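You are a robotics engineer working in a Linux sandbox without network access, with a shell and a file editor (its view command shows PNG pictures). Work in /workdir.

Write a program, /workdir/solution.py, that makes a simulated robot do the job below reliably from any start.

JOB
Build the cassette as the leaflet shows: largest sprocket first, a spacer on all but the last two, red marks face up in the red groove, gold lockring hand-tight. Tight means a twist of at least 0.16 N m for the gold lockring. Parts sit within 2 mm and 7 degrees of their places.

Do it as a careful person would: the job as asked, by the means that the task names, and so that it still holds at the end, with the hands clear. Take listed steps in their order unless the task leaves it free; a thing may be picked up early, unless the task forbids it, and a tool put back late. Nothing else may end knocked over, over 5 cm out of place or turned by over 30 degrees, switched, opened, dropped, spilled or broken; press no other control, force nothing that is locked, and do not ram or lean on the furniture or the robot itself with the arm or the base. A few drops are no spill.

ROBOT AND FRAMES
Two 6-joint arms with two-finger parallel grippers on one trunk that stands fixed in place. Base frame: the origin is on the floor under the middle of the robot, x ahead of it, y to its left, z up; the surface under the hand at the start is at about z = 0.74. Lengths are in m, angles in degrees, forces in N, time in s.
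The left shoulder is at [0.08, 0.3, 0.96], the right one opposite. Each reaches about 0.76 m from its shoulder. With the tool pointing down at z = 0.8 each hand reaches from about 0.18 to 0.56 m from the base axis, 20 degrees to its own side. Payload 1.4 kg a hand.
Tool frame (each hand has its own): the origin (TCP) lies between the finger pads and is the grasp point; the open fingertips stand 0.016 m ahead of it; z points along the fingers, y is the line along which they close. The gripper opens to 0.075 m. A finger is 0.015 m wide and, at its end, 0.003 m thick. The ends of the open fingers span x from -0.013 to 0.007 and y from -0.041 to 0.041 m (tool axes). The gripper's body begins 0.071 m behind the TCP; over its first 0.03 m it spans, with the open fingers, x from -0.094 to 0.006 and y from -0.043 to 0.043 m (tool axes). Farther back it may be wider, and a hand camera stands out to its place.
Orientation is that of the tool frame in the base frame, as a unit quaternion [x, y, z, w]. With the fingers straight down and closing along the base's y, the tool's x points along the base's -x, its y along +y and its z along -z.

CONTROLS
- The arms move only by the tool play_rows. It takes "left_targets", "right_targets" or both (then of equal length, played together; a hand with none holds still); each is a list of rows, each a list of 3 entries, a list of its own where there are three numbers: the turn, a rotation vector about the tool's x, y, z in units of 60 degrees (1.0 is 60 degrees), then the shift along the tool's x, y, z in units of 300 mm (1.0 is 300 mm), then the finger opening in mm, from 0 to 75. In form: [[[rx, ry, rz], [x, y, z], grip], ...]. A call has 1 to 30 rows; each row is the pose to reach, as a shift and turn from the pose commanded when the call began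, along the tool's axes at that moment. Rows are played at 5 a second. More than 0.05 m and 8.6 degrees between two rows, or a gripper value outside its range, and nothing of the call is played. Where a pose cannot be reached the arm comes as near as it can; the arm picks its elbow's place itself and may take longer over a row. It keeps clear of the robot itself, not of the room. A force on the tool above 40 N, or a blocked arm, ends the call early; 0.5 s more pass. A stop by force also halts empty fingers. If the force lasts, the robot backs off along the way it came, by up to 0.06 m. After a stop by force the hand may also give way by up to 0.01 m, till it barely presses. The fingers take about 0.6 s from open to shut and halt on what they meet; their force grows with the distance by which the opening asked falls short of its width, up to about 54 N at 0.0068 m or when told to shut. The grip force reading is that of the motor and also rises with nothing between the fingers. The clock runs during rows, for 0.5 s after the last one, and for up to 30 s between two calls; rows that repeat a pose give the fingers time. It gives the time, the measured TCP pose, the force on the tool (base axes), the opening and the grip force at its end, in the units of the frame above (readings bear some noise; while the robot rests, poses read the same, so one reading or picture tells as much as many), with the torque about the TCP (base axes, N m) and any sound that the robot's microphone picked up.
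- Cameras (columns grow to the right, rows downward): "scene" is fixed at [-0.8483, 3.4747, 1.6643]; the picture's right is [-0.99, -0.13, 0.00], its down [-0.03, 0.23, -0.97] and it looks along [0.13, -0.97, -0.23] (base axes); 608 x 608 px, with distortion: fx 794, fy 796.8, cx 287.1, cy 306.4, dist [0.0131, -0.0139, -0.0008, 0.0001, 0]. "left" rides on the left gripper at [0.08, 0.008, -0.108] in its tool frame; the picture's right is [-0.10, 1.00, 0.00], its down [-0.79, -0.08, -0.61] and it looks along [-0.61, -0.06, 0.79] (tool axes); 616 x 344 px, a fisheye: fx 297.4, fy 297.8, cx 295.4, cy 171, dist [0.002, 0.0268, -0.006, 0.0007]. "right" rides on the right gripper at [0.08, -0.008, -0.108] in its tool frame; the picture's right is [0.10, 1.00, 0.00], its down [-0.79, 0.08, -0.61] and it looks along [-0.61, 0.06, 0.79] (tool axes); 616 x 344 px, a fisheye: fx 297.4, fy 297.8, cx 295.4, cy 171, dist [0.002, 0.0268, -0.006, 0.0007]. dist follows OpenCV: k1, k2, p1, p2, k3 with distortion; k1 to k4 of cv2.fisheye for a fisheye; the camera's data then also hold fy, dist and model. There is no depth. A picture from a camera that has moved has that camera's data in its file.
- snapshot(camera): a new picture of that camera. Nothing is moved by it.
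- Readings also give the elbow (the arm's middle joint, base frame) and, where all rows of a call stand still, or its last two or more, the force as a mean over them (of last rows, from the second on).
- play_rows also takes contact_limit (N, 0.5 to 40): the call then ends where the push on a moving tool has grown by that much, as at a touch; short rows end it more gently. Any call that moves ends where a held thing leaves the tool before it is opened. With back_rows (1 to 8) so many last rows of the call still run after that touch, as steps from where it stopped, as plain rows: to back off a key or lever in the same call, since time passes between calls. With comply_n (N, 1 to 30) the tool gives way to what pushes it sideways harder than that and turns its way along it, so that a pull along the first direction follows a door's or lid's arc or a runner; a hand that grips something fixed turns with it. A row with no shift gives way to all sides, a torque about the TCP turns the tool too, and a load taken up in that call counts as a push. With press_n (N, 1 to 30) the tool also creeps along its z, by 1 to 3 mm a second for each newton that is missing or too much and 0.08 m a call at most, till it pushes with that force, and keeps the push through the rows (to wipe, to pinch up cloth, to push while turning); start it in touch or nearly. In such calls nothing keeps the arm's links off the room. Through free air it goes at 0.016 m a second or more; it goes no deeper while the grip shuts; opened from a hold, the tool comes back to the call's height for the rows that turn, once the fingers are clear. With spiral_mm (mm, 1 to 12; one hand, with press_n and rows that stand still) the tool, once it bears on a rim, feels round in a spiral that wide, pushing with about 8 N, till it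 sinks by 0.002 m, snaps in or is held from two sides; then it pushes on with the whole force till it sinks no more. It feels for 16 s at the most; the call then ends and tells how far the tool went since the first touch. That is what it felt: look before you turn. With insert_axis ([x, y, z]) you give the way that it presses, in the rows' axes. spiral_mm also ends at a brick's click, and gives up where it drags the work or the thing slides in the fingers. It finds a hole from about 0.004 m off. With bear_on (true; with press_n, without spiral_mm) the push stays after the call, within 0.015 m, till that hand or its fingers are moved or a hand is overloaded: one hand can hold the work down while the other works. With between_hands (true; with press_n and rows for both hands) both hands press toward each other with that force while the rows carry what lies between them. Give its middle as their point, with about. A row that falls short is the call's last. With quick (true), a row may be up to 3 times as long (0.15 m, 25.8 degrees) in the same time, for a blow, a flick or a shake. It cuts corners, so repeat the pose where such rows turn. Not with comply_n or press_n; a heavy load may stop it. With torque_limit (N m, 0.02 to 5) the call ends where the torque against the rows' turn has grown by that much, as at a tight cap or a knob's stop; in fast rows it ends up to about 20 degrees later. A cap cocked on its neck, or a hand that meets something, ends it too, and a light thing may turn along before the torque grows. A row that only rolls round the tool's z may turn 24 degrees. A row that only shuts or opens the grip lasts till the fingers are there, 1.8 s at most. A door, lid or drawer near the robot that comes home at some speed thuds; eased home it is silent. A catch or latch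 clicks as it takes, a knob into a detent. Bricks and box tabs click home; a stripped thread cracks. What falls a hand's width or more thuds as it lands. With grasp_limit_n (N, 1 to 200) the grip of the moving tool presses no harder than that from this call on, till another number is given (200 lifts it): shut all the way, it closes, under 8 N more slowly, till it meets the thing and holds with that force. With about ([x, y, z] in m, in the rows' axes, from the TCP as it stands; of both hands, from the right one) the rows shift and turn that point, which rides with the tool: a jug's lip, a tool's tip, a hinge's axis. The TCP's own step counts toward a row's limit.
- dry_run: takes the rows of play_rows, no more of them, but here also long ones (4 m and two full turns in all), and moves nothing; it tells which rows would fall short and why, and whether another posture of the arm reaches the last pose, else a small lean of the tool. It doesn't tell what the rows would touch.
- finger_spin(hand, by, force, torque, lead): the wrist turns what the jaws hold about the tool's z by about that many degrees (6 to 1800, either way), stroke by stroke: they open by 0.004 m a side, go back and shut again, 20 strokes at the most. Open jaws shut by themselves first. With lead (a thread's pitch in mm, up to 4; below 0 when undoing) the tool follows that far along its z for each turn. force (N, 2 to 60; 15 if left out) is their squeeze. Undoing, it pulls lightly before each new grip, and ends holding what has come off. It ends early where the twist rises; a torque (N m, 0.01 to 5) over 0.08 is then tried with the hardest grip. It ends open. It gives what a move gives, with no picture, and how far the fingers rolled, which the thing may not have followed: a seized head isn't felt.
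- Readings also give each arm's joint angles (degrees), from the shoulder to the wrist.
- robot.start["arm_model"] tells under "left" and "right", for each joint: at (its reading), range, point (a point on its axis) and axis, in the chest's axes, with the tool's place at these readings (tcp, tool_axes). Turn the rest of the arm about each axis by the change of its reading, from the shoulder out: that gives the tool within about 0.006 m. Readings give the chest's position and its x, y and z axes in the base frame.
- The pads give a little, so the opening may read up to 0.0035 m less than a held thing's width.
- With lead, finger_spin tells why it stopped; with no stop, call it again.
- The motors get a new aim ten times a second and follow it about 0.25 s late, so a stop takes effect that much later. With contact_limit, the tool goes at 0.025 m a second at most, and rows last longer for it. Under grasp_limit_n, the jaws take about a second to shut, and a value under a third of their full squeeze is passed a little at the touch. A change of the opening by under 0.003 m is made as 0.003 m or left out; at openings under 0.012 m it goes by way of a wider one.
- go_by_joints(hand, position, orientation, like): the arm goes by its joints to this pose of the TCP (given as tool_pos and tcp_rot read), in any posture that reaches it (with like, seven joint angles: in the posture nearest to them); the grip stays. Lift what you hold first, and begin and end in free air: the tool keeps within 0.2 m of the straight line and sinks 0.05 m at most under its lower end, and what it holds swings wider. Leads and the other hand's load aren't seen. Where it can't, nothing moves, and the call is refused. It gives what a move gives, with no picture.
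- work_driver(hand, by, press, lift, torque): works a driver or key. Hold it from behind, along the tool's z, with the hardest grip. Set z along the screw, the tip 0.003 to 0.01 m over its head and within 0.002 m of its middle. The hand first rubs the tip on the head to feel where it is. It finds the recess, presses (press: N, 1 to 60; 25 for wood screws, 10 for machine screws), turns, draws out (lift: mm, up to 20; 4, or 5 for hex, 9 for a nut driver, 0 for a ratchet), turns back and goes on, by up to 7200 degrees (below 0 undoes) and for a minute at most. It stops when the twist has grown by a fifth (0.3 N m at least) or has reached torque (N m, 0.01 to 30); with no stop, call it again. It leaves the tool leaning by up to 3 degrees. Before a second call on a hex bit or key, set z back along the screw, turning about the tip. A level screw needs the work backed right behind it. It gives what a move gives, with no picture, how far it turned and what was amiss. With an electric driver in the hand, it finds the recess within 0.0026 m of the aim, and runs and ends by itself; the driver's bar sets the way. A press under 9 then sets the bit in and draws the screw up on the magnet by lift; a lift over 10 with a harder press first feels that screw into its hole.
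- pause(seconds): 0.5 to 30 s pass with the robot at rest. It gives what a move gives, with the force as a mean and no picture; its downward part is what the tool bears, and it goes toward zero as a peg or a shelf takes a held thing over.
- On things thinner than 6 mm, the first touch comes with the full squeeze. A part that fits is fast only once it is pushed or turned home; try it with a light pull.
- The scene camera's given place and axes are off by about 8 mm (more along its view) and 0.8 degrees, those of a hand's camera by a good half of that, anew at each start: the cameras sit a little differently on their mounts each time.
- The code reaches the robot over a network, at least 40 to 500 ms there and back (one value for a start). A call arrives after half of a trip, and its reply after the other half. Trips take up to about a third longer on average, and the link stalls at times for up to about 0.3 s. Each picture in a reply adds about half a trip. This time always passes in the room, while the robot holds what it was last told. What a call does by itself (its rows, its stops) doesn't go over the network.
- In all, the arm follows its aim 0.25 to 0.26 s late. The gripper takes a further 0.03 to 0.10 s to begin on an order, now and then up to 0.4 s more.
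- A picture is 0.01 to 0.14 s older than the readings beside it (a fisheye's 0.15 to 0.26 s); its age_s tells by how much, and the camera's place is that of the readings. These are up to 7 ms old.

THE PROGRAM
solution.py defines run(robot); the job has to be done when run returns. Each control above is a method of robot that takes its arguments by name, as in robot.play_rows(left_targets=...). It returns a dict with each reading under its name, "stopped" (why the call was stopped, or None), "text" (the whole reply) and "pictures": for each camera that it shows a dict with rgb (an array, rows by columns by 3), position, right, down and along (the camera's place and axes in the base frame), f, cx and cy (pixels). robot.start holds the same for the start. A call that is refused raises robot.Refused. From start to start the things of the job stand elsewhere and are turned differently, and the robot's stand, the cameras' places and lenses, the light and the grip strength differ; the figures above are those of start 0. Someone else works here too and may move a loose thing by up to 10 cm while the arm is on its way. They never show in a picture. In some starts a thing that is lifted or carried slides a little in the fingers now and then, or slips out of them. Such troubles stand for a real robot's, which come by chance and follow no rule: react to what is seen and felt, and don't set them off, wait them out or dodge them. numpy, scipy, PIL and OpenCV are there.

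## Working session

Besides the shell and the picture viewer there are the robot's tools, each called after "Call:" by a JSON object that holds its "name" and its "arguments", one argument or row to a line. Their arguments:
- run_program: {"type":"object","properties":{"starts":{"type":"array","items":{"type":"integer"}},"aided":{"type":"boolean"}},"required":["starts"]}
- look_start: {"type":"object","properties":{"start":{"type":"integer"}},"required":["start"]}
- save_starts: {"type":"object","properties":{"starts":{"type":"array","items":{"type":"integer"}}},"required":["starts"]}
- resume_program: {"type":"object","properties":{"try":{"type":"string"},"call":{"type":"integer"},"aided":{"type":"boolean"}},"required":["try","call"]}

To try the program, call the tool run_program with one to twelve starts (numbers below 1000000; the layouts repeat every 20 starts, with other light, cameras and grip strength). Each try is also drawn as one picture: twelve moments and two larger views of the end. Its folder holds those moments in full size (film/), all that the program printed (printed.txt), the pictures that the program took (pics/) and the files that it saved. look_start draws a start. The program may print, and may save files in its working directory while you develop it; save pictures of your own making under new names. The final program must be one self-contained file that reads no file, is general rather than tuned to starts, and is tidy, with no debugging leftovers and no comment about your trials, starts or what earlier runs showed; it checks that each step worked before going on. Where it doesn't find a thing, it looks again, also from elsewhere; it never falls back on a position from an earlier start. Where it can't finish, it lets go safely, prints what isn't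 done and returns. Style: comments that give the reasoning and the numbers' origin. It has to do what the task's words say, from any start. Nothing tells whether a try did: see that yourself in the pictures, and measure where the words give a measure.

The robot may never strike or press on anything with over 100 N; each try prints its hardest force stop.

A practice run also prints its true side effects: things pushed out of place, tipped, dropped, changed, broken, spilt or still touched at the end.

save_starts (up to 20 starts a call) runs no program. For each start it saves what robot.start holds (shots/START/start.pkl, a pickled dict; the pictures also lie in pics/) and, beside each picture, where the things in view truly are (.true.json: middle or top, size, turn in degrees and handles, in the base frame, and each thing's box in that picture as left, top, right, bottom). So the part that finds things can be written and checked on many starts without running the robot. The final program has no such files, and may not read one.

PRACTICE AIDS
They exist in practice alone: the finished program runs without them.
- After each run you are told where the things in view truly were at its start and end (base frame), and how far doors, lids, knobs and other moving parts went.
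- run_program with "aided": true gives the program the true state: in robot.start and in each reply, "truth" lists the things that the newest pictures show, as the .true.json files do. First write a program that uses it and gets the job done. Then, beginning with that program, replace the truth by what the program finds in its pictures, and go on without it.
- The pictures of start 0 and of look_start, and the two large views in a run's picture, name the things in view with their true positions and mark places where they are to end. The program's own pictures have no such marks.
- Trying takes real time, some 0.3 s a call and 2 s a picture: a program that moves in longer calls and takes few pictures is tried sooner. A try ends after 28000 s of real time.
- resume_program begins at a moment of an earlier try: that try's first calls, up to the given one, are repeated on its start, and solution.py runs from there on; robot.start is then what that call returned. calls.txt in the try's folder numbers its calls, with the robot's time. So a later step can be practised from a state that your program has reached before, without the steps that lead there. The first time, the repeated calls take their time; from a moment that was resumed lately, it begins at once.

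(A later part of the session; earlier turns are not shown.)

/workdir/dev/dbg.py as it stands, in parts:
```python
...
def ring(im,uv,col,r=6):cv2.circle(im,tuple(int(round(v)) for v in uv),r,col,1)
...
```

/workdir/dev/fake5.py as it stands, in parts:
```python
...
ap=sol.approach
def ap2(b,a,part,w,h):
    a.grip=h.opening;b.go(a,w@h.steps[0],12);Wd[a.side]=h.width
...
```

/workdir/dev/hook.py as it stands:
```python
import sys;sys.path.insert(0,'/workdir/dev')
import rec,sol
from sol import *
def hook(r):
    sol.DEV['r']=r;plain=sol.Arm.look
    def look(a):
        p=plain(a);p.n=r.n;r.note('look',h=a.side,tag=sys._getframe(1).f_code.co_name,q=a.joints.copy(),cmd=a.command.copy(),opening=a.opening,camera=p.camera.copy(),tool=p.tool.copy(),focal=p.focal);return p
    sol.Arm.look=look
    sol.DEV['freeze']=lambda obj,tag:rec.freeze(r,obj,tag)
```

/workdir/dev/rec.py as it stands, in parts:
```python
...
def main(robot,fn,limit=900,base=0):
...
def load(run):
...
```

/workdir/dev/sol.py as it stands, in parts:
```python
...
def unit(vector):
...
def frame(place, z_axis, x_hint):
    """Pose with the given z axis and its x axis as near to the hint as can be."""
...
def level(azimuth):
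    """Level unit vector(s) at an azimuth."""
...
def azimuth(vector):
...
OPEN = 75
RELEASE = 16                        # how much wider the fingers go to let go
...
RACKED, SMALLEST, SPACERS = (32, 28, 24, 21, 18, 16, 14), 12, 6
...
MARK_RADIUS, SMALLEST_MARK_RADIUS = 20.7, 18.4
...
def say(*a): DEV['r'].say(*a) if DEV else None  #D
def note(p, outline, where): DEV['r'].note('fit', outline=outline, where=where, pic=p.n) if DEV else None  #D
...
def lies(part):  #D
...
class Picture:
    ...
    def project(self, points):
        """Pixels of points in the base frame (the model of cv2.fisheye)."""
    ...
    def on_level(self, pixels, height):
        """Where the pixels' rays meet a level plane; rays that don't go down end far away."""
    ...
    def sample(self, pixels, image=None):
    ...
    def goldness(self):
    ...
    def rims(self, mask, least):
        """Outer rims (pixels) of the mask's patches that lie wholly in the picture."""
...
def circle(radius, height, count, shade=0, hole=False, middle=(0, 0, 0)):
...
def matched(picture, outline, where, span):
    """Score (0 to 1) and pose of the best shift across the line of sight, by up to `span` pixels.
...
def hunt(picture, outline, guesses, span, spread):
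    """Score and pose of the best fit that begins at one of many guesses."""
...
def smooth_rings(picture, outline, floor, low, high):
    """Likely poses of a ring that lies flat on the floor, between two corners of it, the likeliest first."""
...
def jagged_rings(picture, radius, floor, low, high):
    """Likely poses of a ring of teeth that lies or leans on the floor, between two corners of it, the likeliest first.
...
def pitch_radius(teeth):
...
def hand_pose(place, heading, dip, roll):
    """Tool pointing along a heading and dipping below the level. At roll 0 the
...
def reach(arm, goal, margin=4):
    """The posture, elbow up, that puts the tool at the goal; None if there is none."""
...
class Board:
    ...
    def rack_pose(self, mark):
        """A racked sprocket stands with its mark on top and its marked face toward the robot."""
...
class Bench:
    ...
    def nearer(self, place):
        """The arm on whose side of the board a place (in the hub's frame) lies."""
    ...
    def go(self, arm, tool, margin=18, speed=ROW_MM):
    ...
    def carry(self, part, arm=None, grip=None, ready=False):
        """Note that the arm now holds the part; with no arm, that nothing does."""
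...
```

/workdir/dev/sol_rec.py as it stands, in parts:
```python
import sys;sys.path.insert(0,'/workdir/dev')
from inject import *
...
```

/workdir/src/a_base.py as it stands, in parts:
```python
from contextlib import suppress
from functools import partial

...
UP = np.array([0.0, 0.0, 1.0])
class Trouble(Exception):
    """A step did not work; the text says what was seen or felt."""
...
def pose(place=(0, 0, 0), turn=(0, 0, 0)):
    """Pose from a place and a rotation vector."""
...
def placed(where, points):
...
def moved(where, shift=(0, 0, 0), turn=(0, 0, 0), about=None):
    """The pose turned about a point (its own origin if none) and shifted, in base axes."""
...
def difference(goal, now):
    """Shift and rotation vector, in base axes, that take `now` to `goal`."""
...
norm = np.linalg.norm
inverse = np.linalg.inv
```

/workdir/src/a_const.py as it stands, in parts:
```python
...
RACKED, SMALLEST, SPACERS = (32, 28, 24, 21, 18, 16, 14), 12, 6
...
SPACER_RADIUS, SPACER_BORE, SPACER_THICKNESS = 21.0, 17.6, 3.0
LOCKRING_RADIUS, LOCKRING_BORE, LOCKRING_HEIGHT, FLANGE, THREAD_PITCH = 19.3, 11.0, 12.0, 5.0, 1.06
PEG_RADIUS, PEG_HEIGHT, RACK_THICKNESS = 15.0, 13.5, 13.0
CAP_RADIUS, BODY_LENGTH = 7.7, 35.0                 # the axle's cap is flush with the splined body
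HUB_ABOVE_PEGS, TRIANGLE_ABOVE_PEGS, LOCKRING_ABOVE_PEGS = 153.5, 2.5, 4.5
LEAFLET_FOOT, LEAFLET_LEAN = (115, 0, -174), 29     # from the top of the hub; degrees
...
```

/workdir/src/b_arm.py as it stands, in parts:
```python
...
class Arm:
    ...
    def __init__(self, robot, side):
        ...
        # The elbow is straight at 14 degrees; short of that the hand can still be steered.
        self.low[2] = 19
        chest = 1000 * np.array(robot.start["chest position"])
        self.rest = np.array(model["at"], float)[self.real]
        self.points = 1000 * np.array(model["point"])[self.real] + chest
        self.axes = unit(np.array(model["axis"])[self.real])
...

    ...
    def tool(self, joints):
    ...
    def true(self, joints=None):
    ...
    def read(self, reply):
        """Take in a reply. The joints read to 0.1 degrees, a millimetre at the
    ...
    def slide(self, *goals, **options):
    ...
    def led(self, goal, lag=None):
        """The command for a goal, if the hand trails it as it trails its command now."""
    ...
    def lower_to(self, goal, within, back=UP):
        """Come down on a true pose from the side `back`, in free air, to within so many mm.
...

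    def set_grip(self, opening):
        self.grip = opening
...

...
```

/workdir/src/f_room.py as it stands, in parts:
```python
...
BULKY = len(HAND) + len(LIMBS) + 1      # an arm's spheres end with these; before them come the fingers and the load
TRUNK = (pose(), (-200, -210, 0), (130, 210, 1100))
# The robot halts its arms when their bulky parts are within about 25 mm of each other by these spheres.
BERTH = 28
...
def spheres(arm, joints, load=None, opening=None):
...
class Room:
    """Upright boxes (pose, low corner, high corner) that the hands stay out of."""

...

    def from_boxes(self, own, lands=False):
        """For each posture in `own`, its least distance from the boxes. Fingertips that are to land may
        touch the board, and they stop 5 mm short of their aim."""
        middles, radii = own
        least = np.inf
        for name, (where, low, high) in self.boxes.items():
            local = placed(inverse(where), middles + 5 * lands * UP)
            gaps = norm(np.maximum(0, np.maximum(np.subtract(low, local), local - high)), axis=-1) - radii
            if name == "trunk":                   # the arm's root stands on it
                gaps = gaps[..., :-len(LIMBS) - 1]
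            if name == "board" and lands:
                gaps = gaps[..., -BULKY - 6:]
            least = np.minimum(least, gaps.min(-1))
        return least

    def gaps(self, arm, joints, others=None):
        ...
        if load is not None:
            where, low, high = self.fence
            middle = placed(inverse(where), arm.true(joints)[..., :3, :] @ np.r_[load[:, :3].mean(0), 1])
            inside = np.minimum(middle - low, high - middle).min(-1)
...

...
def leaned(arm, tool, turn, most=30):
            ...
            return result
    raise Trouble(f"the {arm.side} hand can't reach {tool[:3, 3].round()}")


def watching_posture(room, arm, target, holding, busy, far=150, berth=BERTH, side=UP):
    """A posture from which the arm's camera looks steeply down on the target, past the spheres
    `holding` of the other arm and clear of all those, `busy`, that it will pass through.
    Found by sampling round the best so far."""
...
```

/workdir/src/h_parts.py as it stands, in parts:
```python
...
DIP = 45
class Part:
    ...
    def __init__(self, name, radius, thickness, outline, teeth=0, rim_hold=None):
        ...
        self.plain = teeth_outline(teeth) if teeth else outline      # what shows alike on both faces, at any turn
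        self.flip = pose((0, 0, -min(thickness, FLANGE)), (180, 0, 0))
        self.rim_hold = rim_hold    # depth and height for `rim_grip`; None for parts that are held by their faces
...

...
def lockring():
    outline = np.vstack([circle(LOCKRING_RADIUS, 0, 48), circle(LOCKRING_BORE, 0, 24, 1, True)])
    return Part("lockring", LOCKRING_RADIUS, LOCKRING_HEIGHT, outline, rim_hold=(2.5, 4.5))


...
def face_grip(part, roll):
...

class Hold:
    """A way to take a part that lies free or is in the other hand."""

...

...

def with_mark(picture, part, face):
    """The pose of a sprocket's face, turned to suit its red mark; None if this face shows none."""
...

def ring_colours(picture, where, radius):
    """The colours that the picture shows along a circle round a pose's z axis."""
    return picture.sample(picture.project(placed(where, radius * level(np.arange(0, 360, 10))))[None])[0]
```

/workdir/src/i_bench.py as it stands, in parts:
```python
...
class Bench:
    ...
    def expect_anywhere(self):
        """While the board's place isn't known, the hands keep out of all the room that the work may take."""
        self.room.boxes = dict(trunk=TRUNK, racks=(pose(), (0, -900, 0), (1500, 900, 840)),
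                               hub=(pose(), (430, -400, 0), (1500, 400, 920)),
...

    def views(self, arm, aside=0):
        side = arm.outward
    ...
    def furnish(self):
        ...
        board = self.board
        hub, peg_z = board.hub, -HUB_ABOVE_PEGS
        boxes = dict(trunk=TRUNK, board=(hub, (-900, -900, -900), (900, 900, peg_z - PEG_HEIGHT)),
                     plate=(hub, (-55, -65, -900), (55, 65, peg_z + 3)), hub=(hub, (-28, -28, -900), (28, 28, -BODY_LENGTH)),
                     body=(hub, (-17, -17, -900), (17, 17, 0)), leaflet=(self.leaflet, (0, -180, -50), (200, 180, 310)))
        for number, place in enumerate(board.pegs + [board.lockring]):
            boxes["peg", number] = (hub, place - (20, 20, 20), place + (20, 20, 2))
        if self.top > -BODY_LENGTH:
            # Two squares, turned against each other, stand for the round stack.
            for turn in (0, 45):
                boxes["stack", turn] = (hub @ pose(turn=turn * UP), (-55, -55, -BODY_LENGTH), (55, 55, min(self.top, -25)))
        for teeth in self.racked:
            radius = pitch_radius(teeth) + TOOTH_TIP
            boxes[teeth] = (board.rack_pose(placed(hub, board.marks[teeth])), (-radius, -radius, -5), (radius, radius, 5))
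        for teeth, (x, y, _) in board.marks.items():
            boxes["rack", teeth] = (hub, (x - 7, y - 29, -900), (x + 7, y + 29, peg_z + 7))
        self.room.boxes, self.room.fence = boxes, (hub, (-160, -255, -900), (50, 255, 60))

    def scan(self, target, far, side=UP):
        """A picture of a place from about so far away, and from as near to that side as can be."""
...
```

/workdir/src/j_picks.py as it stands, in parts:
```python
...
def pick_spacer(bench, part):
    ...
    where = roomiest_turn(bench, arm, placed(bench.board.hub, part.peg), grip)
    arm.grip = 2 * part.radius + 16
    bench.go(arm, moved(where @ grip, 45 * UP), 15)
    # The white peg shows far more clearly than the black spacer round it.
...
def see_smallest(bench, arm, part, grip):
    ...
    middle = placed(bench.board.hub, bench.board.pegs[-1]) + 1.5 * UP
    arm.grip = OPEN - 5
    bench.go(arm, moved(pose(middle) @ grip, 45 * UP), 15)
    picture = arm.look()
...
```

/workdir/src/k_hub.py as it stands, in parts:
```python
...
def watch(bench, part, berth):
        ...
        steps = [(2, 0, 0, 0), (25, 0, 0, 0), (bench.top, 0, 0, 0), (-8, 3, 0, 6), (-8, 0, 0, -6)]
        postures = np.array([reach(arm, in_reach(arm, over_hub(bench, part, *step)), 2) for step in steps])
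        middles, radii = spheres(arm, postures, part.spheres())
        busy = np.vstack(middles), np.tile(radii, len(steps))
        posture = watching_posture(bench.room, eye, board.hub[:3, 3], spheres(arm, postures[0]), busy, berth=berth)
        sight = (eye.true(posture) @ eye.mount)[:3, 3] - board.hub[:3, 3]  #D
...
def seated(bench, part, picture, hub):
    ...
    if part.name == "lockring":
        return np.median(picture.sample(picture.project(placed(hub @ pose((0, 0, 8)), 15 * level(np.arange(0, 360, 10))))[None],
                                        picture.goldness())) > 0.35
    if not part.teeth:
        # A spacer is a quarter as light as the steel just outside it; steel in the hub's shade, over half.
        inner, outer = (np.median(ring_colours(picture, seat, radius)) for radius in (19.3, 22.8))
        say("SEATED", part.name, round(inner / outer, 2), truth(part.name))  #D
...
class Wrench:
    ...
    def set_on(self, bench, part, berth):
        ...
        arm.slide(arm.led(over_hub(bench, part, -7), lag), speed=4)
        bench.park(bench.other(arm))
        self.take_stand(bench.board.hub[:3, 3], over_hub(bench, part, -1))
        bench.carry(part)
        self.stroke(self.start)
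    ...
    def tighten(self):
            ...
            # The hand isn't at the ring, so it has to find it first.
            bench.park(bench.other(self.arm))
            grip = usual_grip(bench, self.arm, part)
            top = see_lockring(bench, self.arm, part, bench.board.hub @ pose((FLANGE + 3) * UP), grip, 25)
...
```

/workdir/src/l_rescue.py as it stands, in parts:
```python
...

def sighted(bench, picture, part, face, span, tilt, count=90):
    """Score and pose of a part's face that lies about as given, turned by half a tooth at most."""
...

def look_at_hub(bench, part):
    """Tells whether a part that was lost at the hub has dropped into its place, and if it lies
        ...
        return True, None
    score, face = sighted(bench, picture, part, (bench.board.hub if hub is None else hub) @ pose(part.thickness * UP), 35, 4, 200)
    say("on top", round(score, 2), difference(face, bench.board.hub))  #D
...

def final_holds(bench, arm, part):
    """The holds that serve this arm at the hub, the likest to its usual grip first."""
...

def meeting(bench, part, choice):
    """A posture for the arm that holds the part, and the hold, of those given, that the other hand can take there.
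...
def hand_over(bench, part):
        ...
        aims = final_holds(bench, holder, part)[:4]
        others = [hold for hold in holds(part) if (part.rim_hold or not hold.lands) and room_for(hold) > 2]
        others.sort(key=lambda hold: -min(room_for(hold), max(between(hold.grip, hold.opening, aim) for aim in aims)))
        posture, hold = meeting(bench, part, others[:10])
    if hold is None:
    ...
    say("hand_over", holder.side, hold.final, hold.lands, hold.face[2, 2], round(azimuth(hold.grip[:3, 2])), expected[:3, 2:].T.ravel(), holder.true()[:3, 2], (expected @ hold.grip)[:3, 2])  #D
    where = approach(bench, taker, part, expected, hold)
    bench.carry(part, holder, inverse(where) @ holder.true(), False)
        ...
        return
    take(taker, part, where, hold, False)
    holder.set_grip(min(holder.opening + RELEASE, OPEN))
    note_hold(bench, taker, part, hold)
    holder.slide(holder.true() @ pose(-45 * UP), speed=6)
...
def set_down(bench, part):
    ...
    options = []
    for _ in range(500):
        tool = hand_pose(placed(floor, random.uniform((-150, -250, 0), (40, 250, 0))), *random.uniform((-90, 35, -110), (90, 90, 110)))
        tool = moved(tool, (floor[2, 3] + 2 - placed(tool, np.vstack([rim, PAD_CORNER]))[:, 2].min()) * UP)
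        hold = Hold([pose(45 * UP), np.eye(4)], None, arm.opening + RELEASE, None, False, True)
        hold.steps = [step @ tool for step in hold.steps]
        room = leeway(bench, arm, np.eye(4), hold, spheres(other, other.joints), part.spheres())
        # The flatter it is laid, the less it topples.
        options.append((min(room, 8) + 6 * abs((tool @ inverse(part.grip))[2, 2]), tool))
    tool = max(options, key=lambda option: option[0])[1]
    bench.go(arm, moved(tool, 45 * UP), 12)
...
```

View /workdir/view/a.png

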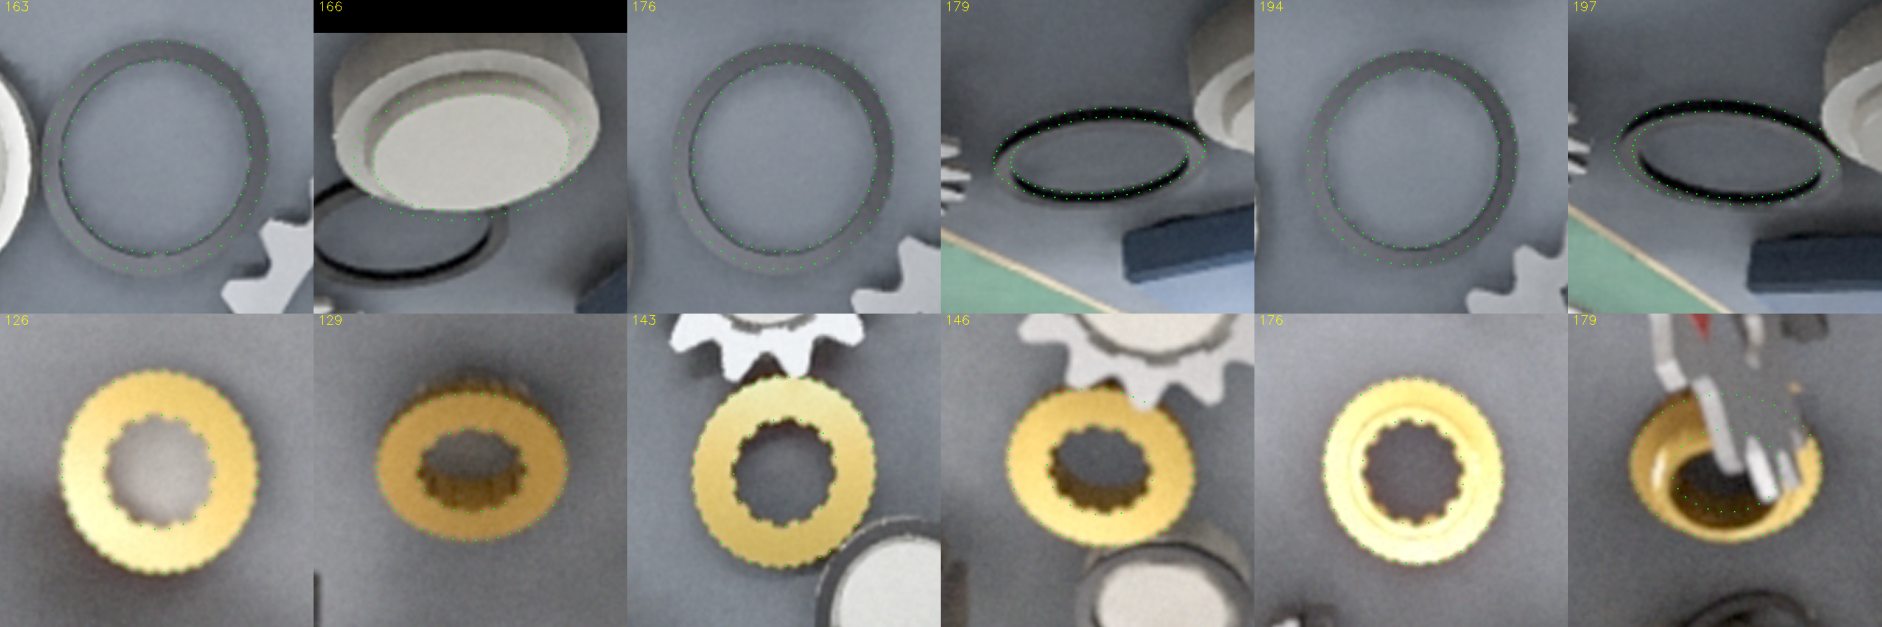

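```bash
cd /workdir
python - <<'E'
def sub(p,*pairs):
    p='/workdir/src/'+p;s=open(p).read()
    for a,b in pairs:
        assert s.count(a)==1,(p,a[:60],s.count(a));s=s.replace(a,b)
    open(p,'w').write(s)
open('/workdir/dev/ed.py','w').write('''def sub(p,*pairs):
    p='/workdir/src/'+p;s=open(p).read()
    for a,b in pairs:
        assert s.count(a)==1,(p,a[:60],s.count(a));s=s.replace(a,b)
    open(p,'w').write(s)
def between(p,a,b,new):
    p='/workdir/src/'+p;s=open(p).read();i=s.index(a);j=s.index(b,i) if b else len(s)
    open(p,'w').write(s[:i]+new+s[j:])
''')
import sys;sys.path.insert(0,'/workdir/dev');from ed import *
sub('a_base.py',("from contextlib import suppress\n","from collections import namedtuple\nfrom contextlib import suppress\n"))
sub('a_const.py',("LOCKRING_RADIUS, LOCKRING_BORE, LOCKRING_HEIGHT, FLANGE, THREAD_PITCH = 19.3, 11.0, 12.0, 5.0, 1.06\n",
 "LOCKRING_RADIUS, LOCKRING_BORE, LOCKRING_HEIGHT = 19.3, 11.0, 12.0\nFLANGE, COLLAR_RADIUS, THREAD_PITCH = 5.0, 14.3, 1.06\n"))
sub('b_arm.py',("""        self.low[2] = 19
""","""        self.low[2] = 19
        # Swung farther inward, the elbow would come in front of the robot's head.
        self.high[0] = 58
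"""),
("""    def set_grip(self, opening):""","""    def land(self, goal, back):
        \"\"\"Come down from the side `back` till the fingertips bear lightly on what is at the goal.\"\"\"
        self.lower_to(moved(goal, 8 * back), 1.8, back)
        aim = self.led(moved(goal, -4 * back))
        self.slide(aim, speed=3)
        for _ in range(2):
            # Pressed down, the tips of a dipping hand slide ahead; the next aim allows for that.
            miss = difference(goal, self.true())[:3]
            rise = miss @ back
            if norm(miss - rise * back) < 2.5:
                break
            aim = moved(aim, miss - (rise + min(rise, 0) / 2) * back)
            self.slide(moved(aim, 14 * back), aim, speed=4)

    def set_grip(self, opening):"""))
sub('f_room.py',("TRUNK = (pose(), (-200, -210, 0), (130, 210, 1100))\n",
"""# A box between two corners in its own frame, widened on all four sides by a radius: so a drum is a box too.
Box = namedtuple("Box", "where low high radius", defaults=(0,))
TRUNK = Box(pose(), (-200, -210, 0), (130, 210, 1100))
"""),
('''    """Upright boxes (pose, low corner, high corner) that the hands stay out of."""''','''    """The boxes that the hands stay out of."""'''),
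("""        for name, (where, low, high) in self.boxes.items():
            local = placed(inverse(where), middles + 5 * lands * UP)
            gaps = norm(np.maximum(0, np.maximum(np.subtract(low, local), local - high)), axis=-1) - radii
            if name == "trunk":                   # the arm's root stands on it
                gaps = gaps[..., :-len(LIMBS) - 1]
            if name == "board" and lands:
                gaps = gaps[..., -BULKY - 6:]
""","""        for name, box in self.boxes.items():
            local = placed(inverse(box.where), middles + 5 * lands * UP)
            x, y, z = np.moveaxis(np.maximum(0, np.maximum(np.subtract(box.low, local), local - box.high)), -1, 0)
            gaps = np.hypot(np.maximum(0, np.hypot(x, y) - box.radius), z) - radii
            if lands:
                gaps[..., :-BULKY - 6] += 99 if name == "board" else 3
            if name == "trunk":                   # the arm's root stands on it
                gaps = gaps[..., :-len(LIMBS) - 1]
"""),
("""Fingertips that are to land may
        touch the board, and they stop 5 mm short of their aim.\"\"\"""","""Fingertips that are to land may
        touch the board and brush other things, and they stop 5 mm short of their aim.\"\"\""""),
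("            where, low, high = self.fence\n","            where, low, high, _ = self.fence\n"))
between('i_bench.py',"        self.room.boxes = dict(trunk=TRUNK, racks=","    def views(",
'''        self.room.boxes = dict(trunk=TRUNK, racks=Box(pose(), (0, -900, 0), (1500, 900, 840)),
                               hub=Box(pose(), (430, -400, 0), (1500, 400, 920)),
                               leaflet=Box(pose((615, 0, 745), (0, LEAFLET_LEAN, 0)), (0, -230, -50), (300, 230, 310)))

''')
between('i_bench.py',"        hub, peg_z = board.hub, -HUB_ABOVE_PEGS\n","    def scan(",
'''        hub, peg_z = board.hub, -HUB_ABOVE_PEGS

        def drum(top, radius, bottom=-900):
            return Box(hub, (*top[:2], bottom), top, radius)

        boxes = dict(trunk=TRUNK, board=drum((0, 0, peg_z - PEG_HEIGHT), 900), leaflet=Box(self.leaflet, (0, -180, -50), (200, 180, 310)),
                     plate=Box(hub, (-55, -65, -900), (55, 65, peg_z + 3)), hub=drum((0, 0, -BODY_LENGTH), 30), body=drum((0, 0, 0), 18))
        for number, place in enumerate(board.pegs + [board.lockring]):
            boxes["peg", number] = drum(place + 2 * UP, 27 if number == SPACERS else 21)
        if self.top > -BODY_LENGTH:
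            boxes["stack"] = drum((0, 0, min(self.top, -25)), pitch_radius(RACKED[0]), -BODY_LENGTH)
        for teeth in self.racked:
            boxes[teeth] = Box(board.rack_pose(placed(hub, board.marks[teeth])), (0, 0, -5), (0, 0, 5), pitch_radius(teeth) + 5)
        for teeth, (x, y, _) in board.marks.items():
            boxes["rack", teeth] = Box(hub, (x - 7, y - 29, -900), (x + 7, y + 29, peg_z + 7))
        self.room.boxes, self.room.fence = boxes, Box(hub, (-160, -255, -900), (50, 255, 60))

''')
sub('i_bench.py',("""            raise Trouble(f"the {arm.side} hand can't reach {tool[:3, 3].round()}")
        self.room.travel(arm, posture, margin, speed)
""","""            raise Trouble(f"the {arm.side} hand can't reach {tool[:3, 3].round()}")
        other = self.other(arm)
        if other.opening < 0.6 and apart(spheres(arm, posture), spheres(other, other.joints), BERTH) < -8:
            self.park(other)            # it is empty, and in the way
        self.room.travel(arm, posture, margin, speed)
"""))
E
grep -n "bench.other\|self.other" src/*.py | wc -l
```

```text
11
```

```bash
cd /workdir && python - <<'E'
import sys;sys.path.insert(0,'/workdir/dev');from ed import *
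sub('i_bench.py',("""        if other.opening < 0.6 and apart(spheres(arm, posture), spheres(other, other.joints), BERTH) < -8:
            self.park(other)            # it is empty, and in the way
""","""        if self.room.load[other.side] is None and apart(spheres(arm, posture), spheres(other, other.joints), BERTH) < -8:
            self.park(other)            # it is idle, and in the way
"""))
sub('h_parts.py',("""        self.flip = pose(""","""        self.under = self.plain                                      # the outline of its underside
        self.flip = pose("""),
("""    return Part("lockring", LOCKRING_RADIUS, LOCKRING_HEIGHT, outline, rim_hold=(2.5, 4.5))
""","""    part, collar = Part("lockring", LOCKRING_RADIUS, LOCKRING_HEIGHT, outline, rim_hold=(2.5, 4.5)), LOCKRING_HEIGHT - FLANGE
    part.under = np.vstack([circle(LOCKRING_RADIUS, 0, 40), circle(LOCKRING_BORE, collar, 24, 1, True), circle(COLLAR_RADIUS, collar, 8)])
    return part
"""))
between('h_parts.py',"class Hold:","def with_mark",'''# A way to take a part that lies free or is in the other hand.
#   steps, grip  tool poses in the part's frame: the first step is for a look, the last is the grip
#   face         the pose, in the part's frame, of the face that the look shows
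#   width        what the fingers should meet; `opening` and `shut` are what they are told before and after
#   final        whether it leaves the bore and the underside free for the hub
#   lands        whether the fingertips come down on what the part lies on
Hold = namedtuple("Hold", "steps grip face opening width shut final lands")


def holds(part):
    """All holds of a part: by its faces, across its rim, or with one finger in its bore."""
    shapes = []                     # grip, shifts of the steps before it, and the last five fields
    if part.teeth:
        for roll in (1, -1):
            grip = face_grip(part, roll)
            tips = -placed(grip, (0, 0, TIP_Z))[0]
            out = tips - part.radius - 14
            # The camera is in the plane of the pads, so the hand has to stand beside the sprocket to see it.
            shifts = [(tips, 0, 100), (out, 0, 45), (out, 0, 0)]
            shapes.append((grip, shifts, 24, part.thickness, 0, not part.rim_hold, False))
    above, depth = [45 * UP, 20 * UP], min(part.thickness, FLANGE) / 2
    for dip in (25, 35, DIP, 55, 65, 78, 90):
        grip = rim_grip(0, dip, depth, max(depth, 2))
        if part.rim_hold:
            shapes.append((grip, above, 2 * part.radius + 14, 2 * part.radius, part.firm, dip == DIP, True))
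        if part.name != "lockring":
            # The pad is flat and the bore is round, so the inner finger stays up to 2 mm short of its wall.
            inner = TAB_RADIUS - 2 if part.teeth else SPACER_BORE - 1
            wall = part.radius - inner
            for side in (1, -1):
                shapes.append((moved(grip, (0, side * (inner + wall / 2), 0)), above, wall + (19 if part.teeth else 14), wall, 0, False, True))
    found = []
    for grip, shifts, *sizes, final, lands in shapes:
        for face in (np.eye(4), part.flip):
            # A pad that comes between two teeth of the smallest sprocket would slide into the gap.
            for heading in range(0, 360, 30 if part.teeth == SMALLEST else 15):
                steps = [face @ pose(turn=heading * UP) @ moved(grip, shift) for shift in shifts + [(0, 0, 0)]]
                upright = face is not part.flip or not lands or part.name == "spacer"
                found.append(Hold(steps, steps[-1], face, *sizes, final and upright, lands))
    return found


''')
E
sed -n '/^def rim_grip/,/^def face_grip/p' src/h_parts.py | head -12 >/dev/null; echo ok
```

```text
ok
```

```bash
cd /workdir && python - <<'E'
import sys;sys.path.insert(0,'/workdir/dev');from ed import *
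sub('h_parts.py',("def holds(part):","def holds(part, lying=False):"),
("""        grip = rim_grip(0, dip, depth, max(depth, 2))
        if part.rim_hold:
            shapes.append((grip, above, 2""","""        # Where the part lies on something, the pads can't reach below it.
        grip = rim_grip(0, dip, *(part.rim_hold if part.rim_hold and not lying else (depth, max(depth, 2))))
        if part.rim_hold:
            shapes.append((grip, above, 2"""))
between('l_rescue.py',"def sighted(","def look_at_hub",'''def sighted(bench, picture, part, outline, face, span, tilt, count=90):
    """Score and pose of a part's face that lies about as given, turned by half a tooth at most."""
    random, pitch = bench.room.random, 360 / max(part.teeth, 1)
    guesses = [face @ pose(random.normal(size=3) * (0, 0, 4), random.normal(size=3) * (tilt, tilt, 0))
               @ pose(turn=random.uniform(-0.5, 0.5) * pitch * (part.teeth > 0) * UP) for _ in range(count)]
    score, found = hunt(picture, outline, guesses, span, (5, 5, 8, 5, 5, 5 if part.teeth else 0.01))
    if part.teeth:
        # Real teeth don't fit half a tooth farther on; other edges do.
        score -= max(0, matched(picture, outline, found @ pose(turn=pitch / 2 * UP), 0)[0])
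    if part.name == "lockring" and not golden(picture, found):
        score = 0
    return score, found


def levelled(part, face):
    """A picture tells a smooth ring's tilt only to about 10 degrees; within that, it lies flat."""
    return frame(face[:3, 3], UP, face[:3, 0]) if not part.teeth and face[2, 2] > np.cos(np.radians(11)) else face


def spot(bench, picture, part):
    """Score and pose of the likeliest place on the board for a lost part."""
    board, floor, eye, corners = bench.board, bench.floor(), picture.camera[:3, 3], ((-225, -350), (135, 350))
    if part.name == "lockring":
        patches = [picture.on_level(rim, floor[2, 3] + 8) for rim in picture.rims(picture.goldness() > 0.4, 40)]
        rings = [pose(patch.mean(0)) for patch in patches if 14 < norm(patch - patch.mean(0), axis=1).mean() < 25]
        return float(len(rings) > 0), min(rings, key=lambda ring: norm(ring[:3, 3] - eye), default=None)
    if part.teeth:
        guesses = jagged_rings(picture, pitch_radius(part.teeth), floor, *corners)
    else:
        guesses = smooth_rings(picture, part.plain, floor @ pose(part.thickness / 2 * UP), *corners)
    # What lies in line with a thing of the same look, or with the stack, is that thing.
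    sights, fresh = lookalikes(bench, part) - eye, []

    def new(guess):
        return norm(np.cross(sights, unit(guess[:3, 3] - eye)), axis=1).min() > 12

    for guess in filter(new, guesses):
        if len(fresh) < 8 and all(norm(difference(guess, other) * (1, 1, 0, 0.6, 0.6, 0)) > 15 for other in fresh):
            fresh.append(guess)
    results = [sighted(bench, picture, part, part.plain, guess, 8, 3) for guess in fresh]
    return max((result for result in results if new(result[1])), key=lambda result: result[0], default=(0, None))


def lookalikes(bench, part):
    board = bench.board
    if not part.teeth:
        return placed(board.hub, board.pegs + [board.lockring, (0, 0, bench.top)])
    racked = [board.marks[teeth] - MARK_RADIUS * UP for teeth in bench.racked if teeth != part.teeth]
    return placed(board.hub, racked + [board.pegs[-1]] * (part.teeth != SMALLEST) + [(0, 0, bench.top)])


def examine(bench, part, face):
    """A part's pose from a close look at one of its faces; None if it isn't there."""
    if part.name == "lockring":
        # Its two faces look alike from straight above. From aslant, the collar shows on the underside.
        picture = bench.scan(face[:3, 3], 150, unit(UP + 0.6 * unit(bench.nearer(placed(inverse(bench.board.hub), face[:3, 3])).points[0] - face[:3, 3])))
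        (score, face), turn = max(((sighted(bench, picture, part, outline, face, 20, 18, 400), turn) for outline, turn
                                   in ((part.plain, np.eye(4)), (part.under, part.flip))), key=lambda entry: entry[0][0])
        note(picture, part.plain if turn[2, 2] > 0 else part.under, face)  #D
        say("close", round(score, 2), turn[2, 2], face[:3, 2:].T.ravel(), lies(part))  #D
        return levelled(part, face) @ turn if score > 0.45 else None
    picture = bench.scan(face[:3, 3], max(160, 3.6 * part.radius), unit(UP + face[:3, 2]))
    score, face = sighted(bench, picture, part, part.plain, face, 16, 3, 200)
    note(picture, part.plain, face)  #D
    say("close", round(score, 2), face[:3, 2:].T.ravel(), lies(part))  #D
    return right_way_up(picture, part, face) if score > 0.5 else None


def right_way_up(picture, part, face):
    """A sprocket's or a spacer's pose from that of the face which the picture shows."""
    if not part.teeth:
        return levelled(part, face)
    marked = with_mark(picture, part, face)
    part.marked = marked is not None
    return marked if part.marked else by_bore(picture, part, face) @ part.flip


def locate(bench, part, near):
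    """The pose of a part that lies or leans on the board, searching outward from a place; None if it isn't there."""
    places = placed(bench.floor(), [(x, y, 0) for x in (-140, 20) for y in (-250, -90, 90, 250)])
    for place in sorted(places, key=lambda place: norm((place - near)[:2])):
        score, face = spot(bench, bench.scan(place, 270), part)
        say("spotted", round(score, 2), None if face is None else face[:3, 2:].T.ravel())  #D
        where = examine(bench, part, face) if score > 0.3 else None
        if where is not None:
            return where
    return None


''')
sub('l_rescue.py',("sighted(bench, picture, part, (bench.board.hub if hub is None else hub) @","sighted(bench, picture, part, part.plain, (bench.board.hub if hub is None else hub) @"))
between('l_rescue.py',"def final_holds","def meeting",'''def ready_after(bench, arm, part, hold):
    """Whether the arm can bring the part onto the hub with this hold."""
    return hold.final and (not part.teeth or abs(azimuth(hold.grip[:3, 2])) < 65 and serves(bench, arm, part, hold.grip))


def final_holds(bench, arm, part):
    """The holds that serve this arm at the hub, the likest to its usual grip first."""
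    usual = usual_grip(bench, arm, part)
    good = [hold for hold in holds(part) if ready_after(bench, arm, part, hold)]
    return sorted(good, key=lambda hold: norm(difference(hold.grip, usual)[3:]))


def approach(bench, arm, part, where, hold, span):
    """Go to the first step of a hold and see from there how the part truly lies."""
    arm.grip = hold.opening
    bench.go(arm, where @ hold.steps[0], 12)
    picture, outline = arm.look(), part.plain if hold.face[2, 2] > 0 else part.under
    score, face = sighted(bench, picture, part, outline, where @ hold.face, span, 3, 150)
    note(picture, outline, face)  #D
    say("approach", round(score, 2), difference(face @ hold.face, where))  #D
    if score < 0.3:
        raise Trouble(f"the {part.name} isn't where it was thought to be")
    marked = with_mark(picture, part, face) if part.teeth else None
    if marked is not None:
        part.marked = True
        return marked
    if not part.marked and hold.face[2, 2] > 0:
        return face @ part.flip         # the mark was looked for on the wrong face
    return face @ hold.face


def take(arm, part, where, hold, lying):
    """Go on into the hold and shut the fingers. Returns the grip."""
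    *way, tool = [where @ step for step in hold.steps[1:]]
    back = unit(way[-1][:3, 3] - tool[:3, 3])
    arm.slide(*map(arm.led, way), speed=12)
    if lying and hold.lands:
        # A thin part is only caught if the fingertips bear on the board; where it stands clear, they go deeper.
        arm.land(tool, back)
        tool = moved(tool, min(difference(arm.true(), tool)[:3] @ back, 0) * back)
    else:
        arm.lower_to(tool, 2, back)
    arm.set_grip(hold.shut)
    say("taken", arm.opening, round(hold.width, 1), arm.squeeze, difference(arm.true(), where @ hold.grip))  #D
    if not arm.holds() or arm.opening > hold.width + 5:
        raise Trouble(f"the {part.name} isn't in the fingers")
    grip = inverse(where) @ tool
    if hold.lands and not part.rim_hold:
        # The outer finger may have passed over the rim, into a window.
        grip = moved(grip, unit(grip[:3, 1] * (grip[:3, 1] @ grip[:3, 3])) * (arm.opening - hold.width) / 2)
    return grip


def note_hold(bench, arm, part, hold, grip):
    if hold.final and not part.teeth:
        # A round part has no direction of its own, and a spacer has no top.
        grip = hold.face @ grip
        grip = pose(turn=(azimuth(usual_grip(bench, arm, part)[:3, 2]) - azimuth(grip[:3, 2])) * UP) @ grip
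    bench.carry(part, arm, grip, part.marked and ready_after(bench, arm, part, hold))


def best_hold(bench, part, where):
    """The arm and the hold for a lying part that have most room and leave the shortest way to a grip for the hub."""
    options = []
    for arm in bench.arms.values():
        other = bench.other(arm)
        others, finals = spheres(other, other.joints), final_holds(bench, other, part)[:4]
        for hold in holds(part, True):
            tool, normal = where @ hold.grip, (where @ hold.face)[:3, 2]
            if normal[2] < 0 or tool[2, 2] > 0.1 or tool[:3, 2] @ unit(tool[:3, 3] - arm.points[0]) < 0:
                continue
            room = leeway(bench, arm, where, hold, others)
            if room < 1 or reach(arm, moved(tool, 30 * UP), 2) is None:
                continue
            if ready_after(bench, arm, part, hold):
                prospect = 20
            elif part.name == "spacer":
                prospect = 0
            else:
                prospect = max((min(between(hold.grip, hold.opening, final), 10) - 3 * rank for rank, final in enumerate(finals)), default=0)
            # With a finger in the bore, the grip is the surer the more upright the hand stands.
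            slant = (hold.lands and hold.width < part.radius) * (1 + normal @ tool[:3, 2])
            # Chance keeps a hold that has failed from being chosen again and again.
            options.append((2 * min(room, 12) + max(prospect, -25) - 60 * slant + bench.room.random.normal() * 3, room, arm, hold))
    if not options:
        raise Trouble(f"the {part.name} lies where no hand can take it")
    _, room, arm, hold = max(options, key=lambda option: option[0])
    say("pick_up", len(options), round(_), round(room), arm.side, hold.lands, hold.final, hold.face[2, 2], round(hold.width), part.marked, (where @ hold.grip)[:3, 2], round(np.degrees(np.arcsin(abs(hold.grip[2, 2])))))  #D
    return arm, hold


def pick_up(bench, part, where):
    for arm in bench.arms.values():
        bench.park(arm)
    arm, hold = best_hold(bench, part, where)
    found = approach(bench, arm, part, where, hold, 20)
    if norm(difference(found, where)[3:]) > 25:
        raise Trouble(f"the {part.name} lies otherwise than it seemed")
    grip = take(arm, part, levelled(part, found @ hold.face) @ hold.face, hold, True)
    held = arm.true()
    arm.slide(moved(held, 35 * UP), speed=3)
    if not arm.holds() or difference(arm.true(), held)[2] < 15:
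        raise Trouble(f"the {part.name} doesn't come up with the fingers")
    note_hold(bench, arm, part, hold, grip)


''')
sub('l_rescue.py',("approach(bench, taker, part, expected, hold)","approach(bench, taker, part, expected, hold, 35)"),
("""    take(taker, part, where, hold, False)
    holder.set_grip(min(holder.opening + RELEASE, OPEN))
    note_hold(bench, taker, part, hold)""","""    grip = take(taker, part, where, hold, False)
    holder.set_grip(min(holder.opening + RELEASE, OPEN))
    note_hold(bench, taker, part, hold, grip)"""),
("""        others = [hold for hold in holds(part) if (part.rim_hold or not hold.lands) and room_for(hold) > 2]
        others.sort(key=lambda hold: -min(room_for(hold), max(between(hold.grip, hold.opening, aim) for aim in aims)))
""","""        others = [hold for hold in holds(part) if (hold.width > part.radius or not hold.lands) and room_for(hold) > 2]
        others.sort(key=lambda hold: -min(room_for(hold), max(between(hold.grip, hold.opening, aim) for aim in aims)))
"""),
("""        hold = Hold([pose(45 * UP), np.eye(4)], None, arm.opening + RELEASE, None, False, True)
        hold.steps = [step @ tool for step in hold.steps]
        room = leeway(bench, arm, np.eye(4), hold, spheres(other, other.joints), part.spheres())
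        # The flatter it is laid, the less it topples.
        options.append((min(room, 8) + 6 * abs((tool @ inverse(part.grip))[2, 2]), tool))
""","""        hold = Hold([moved(tool, 45 * UP), tool], tool, None, arm.opening + RELEASE, None, None, False, True)
        room = leeway(bench, arm, np.eye(4), hold, spheres(other, other.joints), part.spheres())
        # The flatter it is laid, the less it topples.
        options.append((min(room, 15) + 20 * abs((tool @ inverse(part.grip))[2, 2]) - 50 * (room < 1), tool))
"""),
("    for _ in range(500):\n        tool = hand_pose(placed(floor, random.uniform((-150, -250, 0), (40, 250, 0)))","    for _ in range(1500):\n        tool = hand_pose(placed(floor, random.uniform((-150, -250, 0), (0, 250, 0)))"))
sub('h_parts.py',('''def ring_colours(picture, where, radius):
    """The colours that the picture shows along a circle round a pose's z axis."""
    return picture.sample(picture.project(placed(where, radius * level(np.arange(0, 360, 10))))[None])[0]
''','''def along_ring(picture, where, radius, image=None):
    """The median of what the picture shows along a circle round a pose's z axis."""
    return np.median(picture.sample(picture.project(placed(where, radius * level(np.arange(0, 360, 10))))[None], image))


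def golden(picture, where):
    return along_ring(picture, where, 15.5, picture.goldness()) > 0.3
'''))
sub('k_hub.py',("""        return np.median(picture.sample(picture.project(placed(hub @ pose((0, 0, 8)), 15 * level(np.arange(0, 360, 10))))[None],
                                        picture.goldness())) > 0.35
""","""        return golden(picture, hub @ pose((0, 0, 8)))
"""),("(np.median(ring_colours(picture, seat, radius)) for","(along_ring(picture, seat, radius) for"),
("""        postures = np.array([reach(arm, in_reach(arm, over_hub(bench, part, *step)), 2) for step in steps])
        middles, radii = spheres(arm, postures, part.spheres())
        busy = np.vstack(middles), np.tile(radii, len(steps))
""","""        postures = np.array([reach(arm, in_reach(arm, over_hub(bench, part, *step)), 2) for step in steps] + [arm.joints])
        middles, radii = spheres(arm, postures, part.spheres())
        busy = np.vstack(middles), np.tile(radii, len(postures))
"""))
sub('j_picks.py',("""    arm.grip = 2 * part.radius + 16
    bench.go(arm, moved(where @ grip, rise * UP), 12)""","""    bench.park(bench.other(arm))
    arm.grip = 2 * part.radius + 16
    bench.go(arm, moved(where @ grip, rise * UP), 12)"""),
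("""    arm.grip = OPEN - 5
    bench.go(arm, moved(pose(middle)""","""    bench.park(bench.other(arm))
    arm.grip = OPEN - 5
    bench.go(arm, moved(pose(middle)"""))
sub('k_hub.py',("""            bench.park(bench.other(self.arm))
            grip = usual""","""            grip = usual"""))
E
src/build.sh; sed -i 's/def ap2(b,a,part,w,h):/def ap2(b,a,part,w,h,span):/' dev/fake5.py; cp dev/fake2.py /tmp/f2.py; cat > solution.py <<'E'
import sys;sys.path.insert(0,'/workdir/dev')
from hook import *
def job(r):
    hook(r);sol.run(r)
def run(robot):rec.main(robot,job,7500)
E
cp solution.py dev/sol_full.py; for L in A D; do timeout 200 python dev/fake2.py $L | cut -c1-200; grep watch /tmp/log.txt | awk '{printf "%s/%s ",$(NF-1),$NF}'; echo; done
```

```text
Trying again: the right hand can't reach [448.  20. 922.].
Trying again: the right hand can't reach [448.  20. 922.].
Trying again: the right hand can't reach [448.  20. 922.].
Trying again: the right hand can't reach [448.  20. 922.].
Trying again: the right hand can't reach [448.  20. 922.].
Trying again: the right hand can't reach [448.  20. 922.].
Trying again: the right hand can't reach [448.  20. 922.].
Trying again: the right hand can't reach [448.  20. 922.].
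Stopped: the 28-tooth sprocket couldn't be put on. Not done: the 28-tooth sprocket, its spacer, the 24-tooth sprocket, its spacer, the 21-tooth sprocket, its spacer, the 18-tooth sprocket, its spacer,
calls 242 real 55 cpu 55
1/167 23/161 
Trying again: the left hand can't reach [436. -30. 922.].
Trying again: the left hand can't reach [436. -30. 922.].
Trying again: the left hand can't reach [436. -30. 922.].
Trying again: the left hand can't reach [436. -30. 922.].
Trying again: the left hand can't reach [436. -30. 922.].
Trying again: the left hand can't reach [436. -30. 922.].
Trying again: the left hand can't reach [436. -30. 922.].
Trying again: the left hand can't reach [436. -30. 922.].
Stopped: the 32-tooth sprocket couldn't be put on. Not done: the 32-tooth sprocket, its spacer, the 28-tooth sprocket, its spacer, the 24-tooth sprocket, its spacer, the 21-tooth sprocket, its spacer,
calls 150 real 54 cpu 53
```

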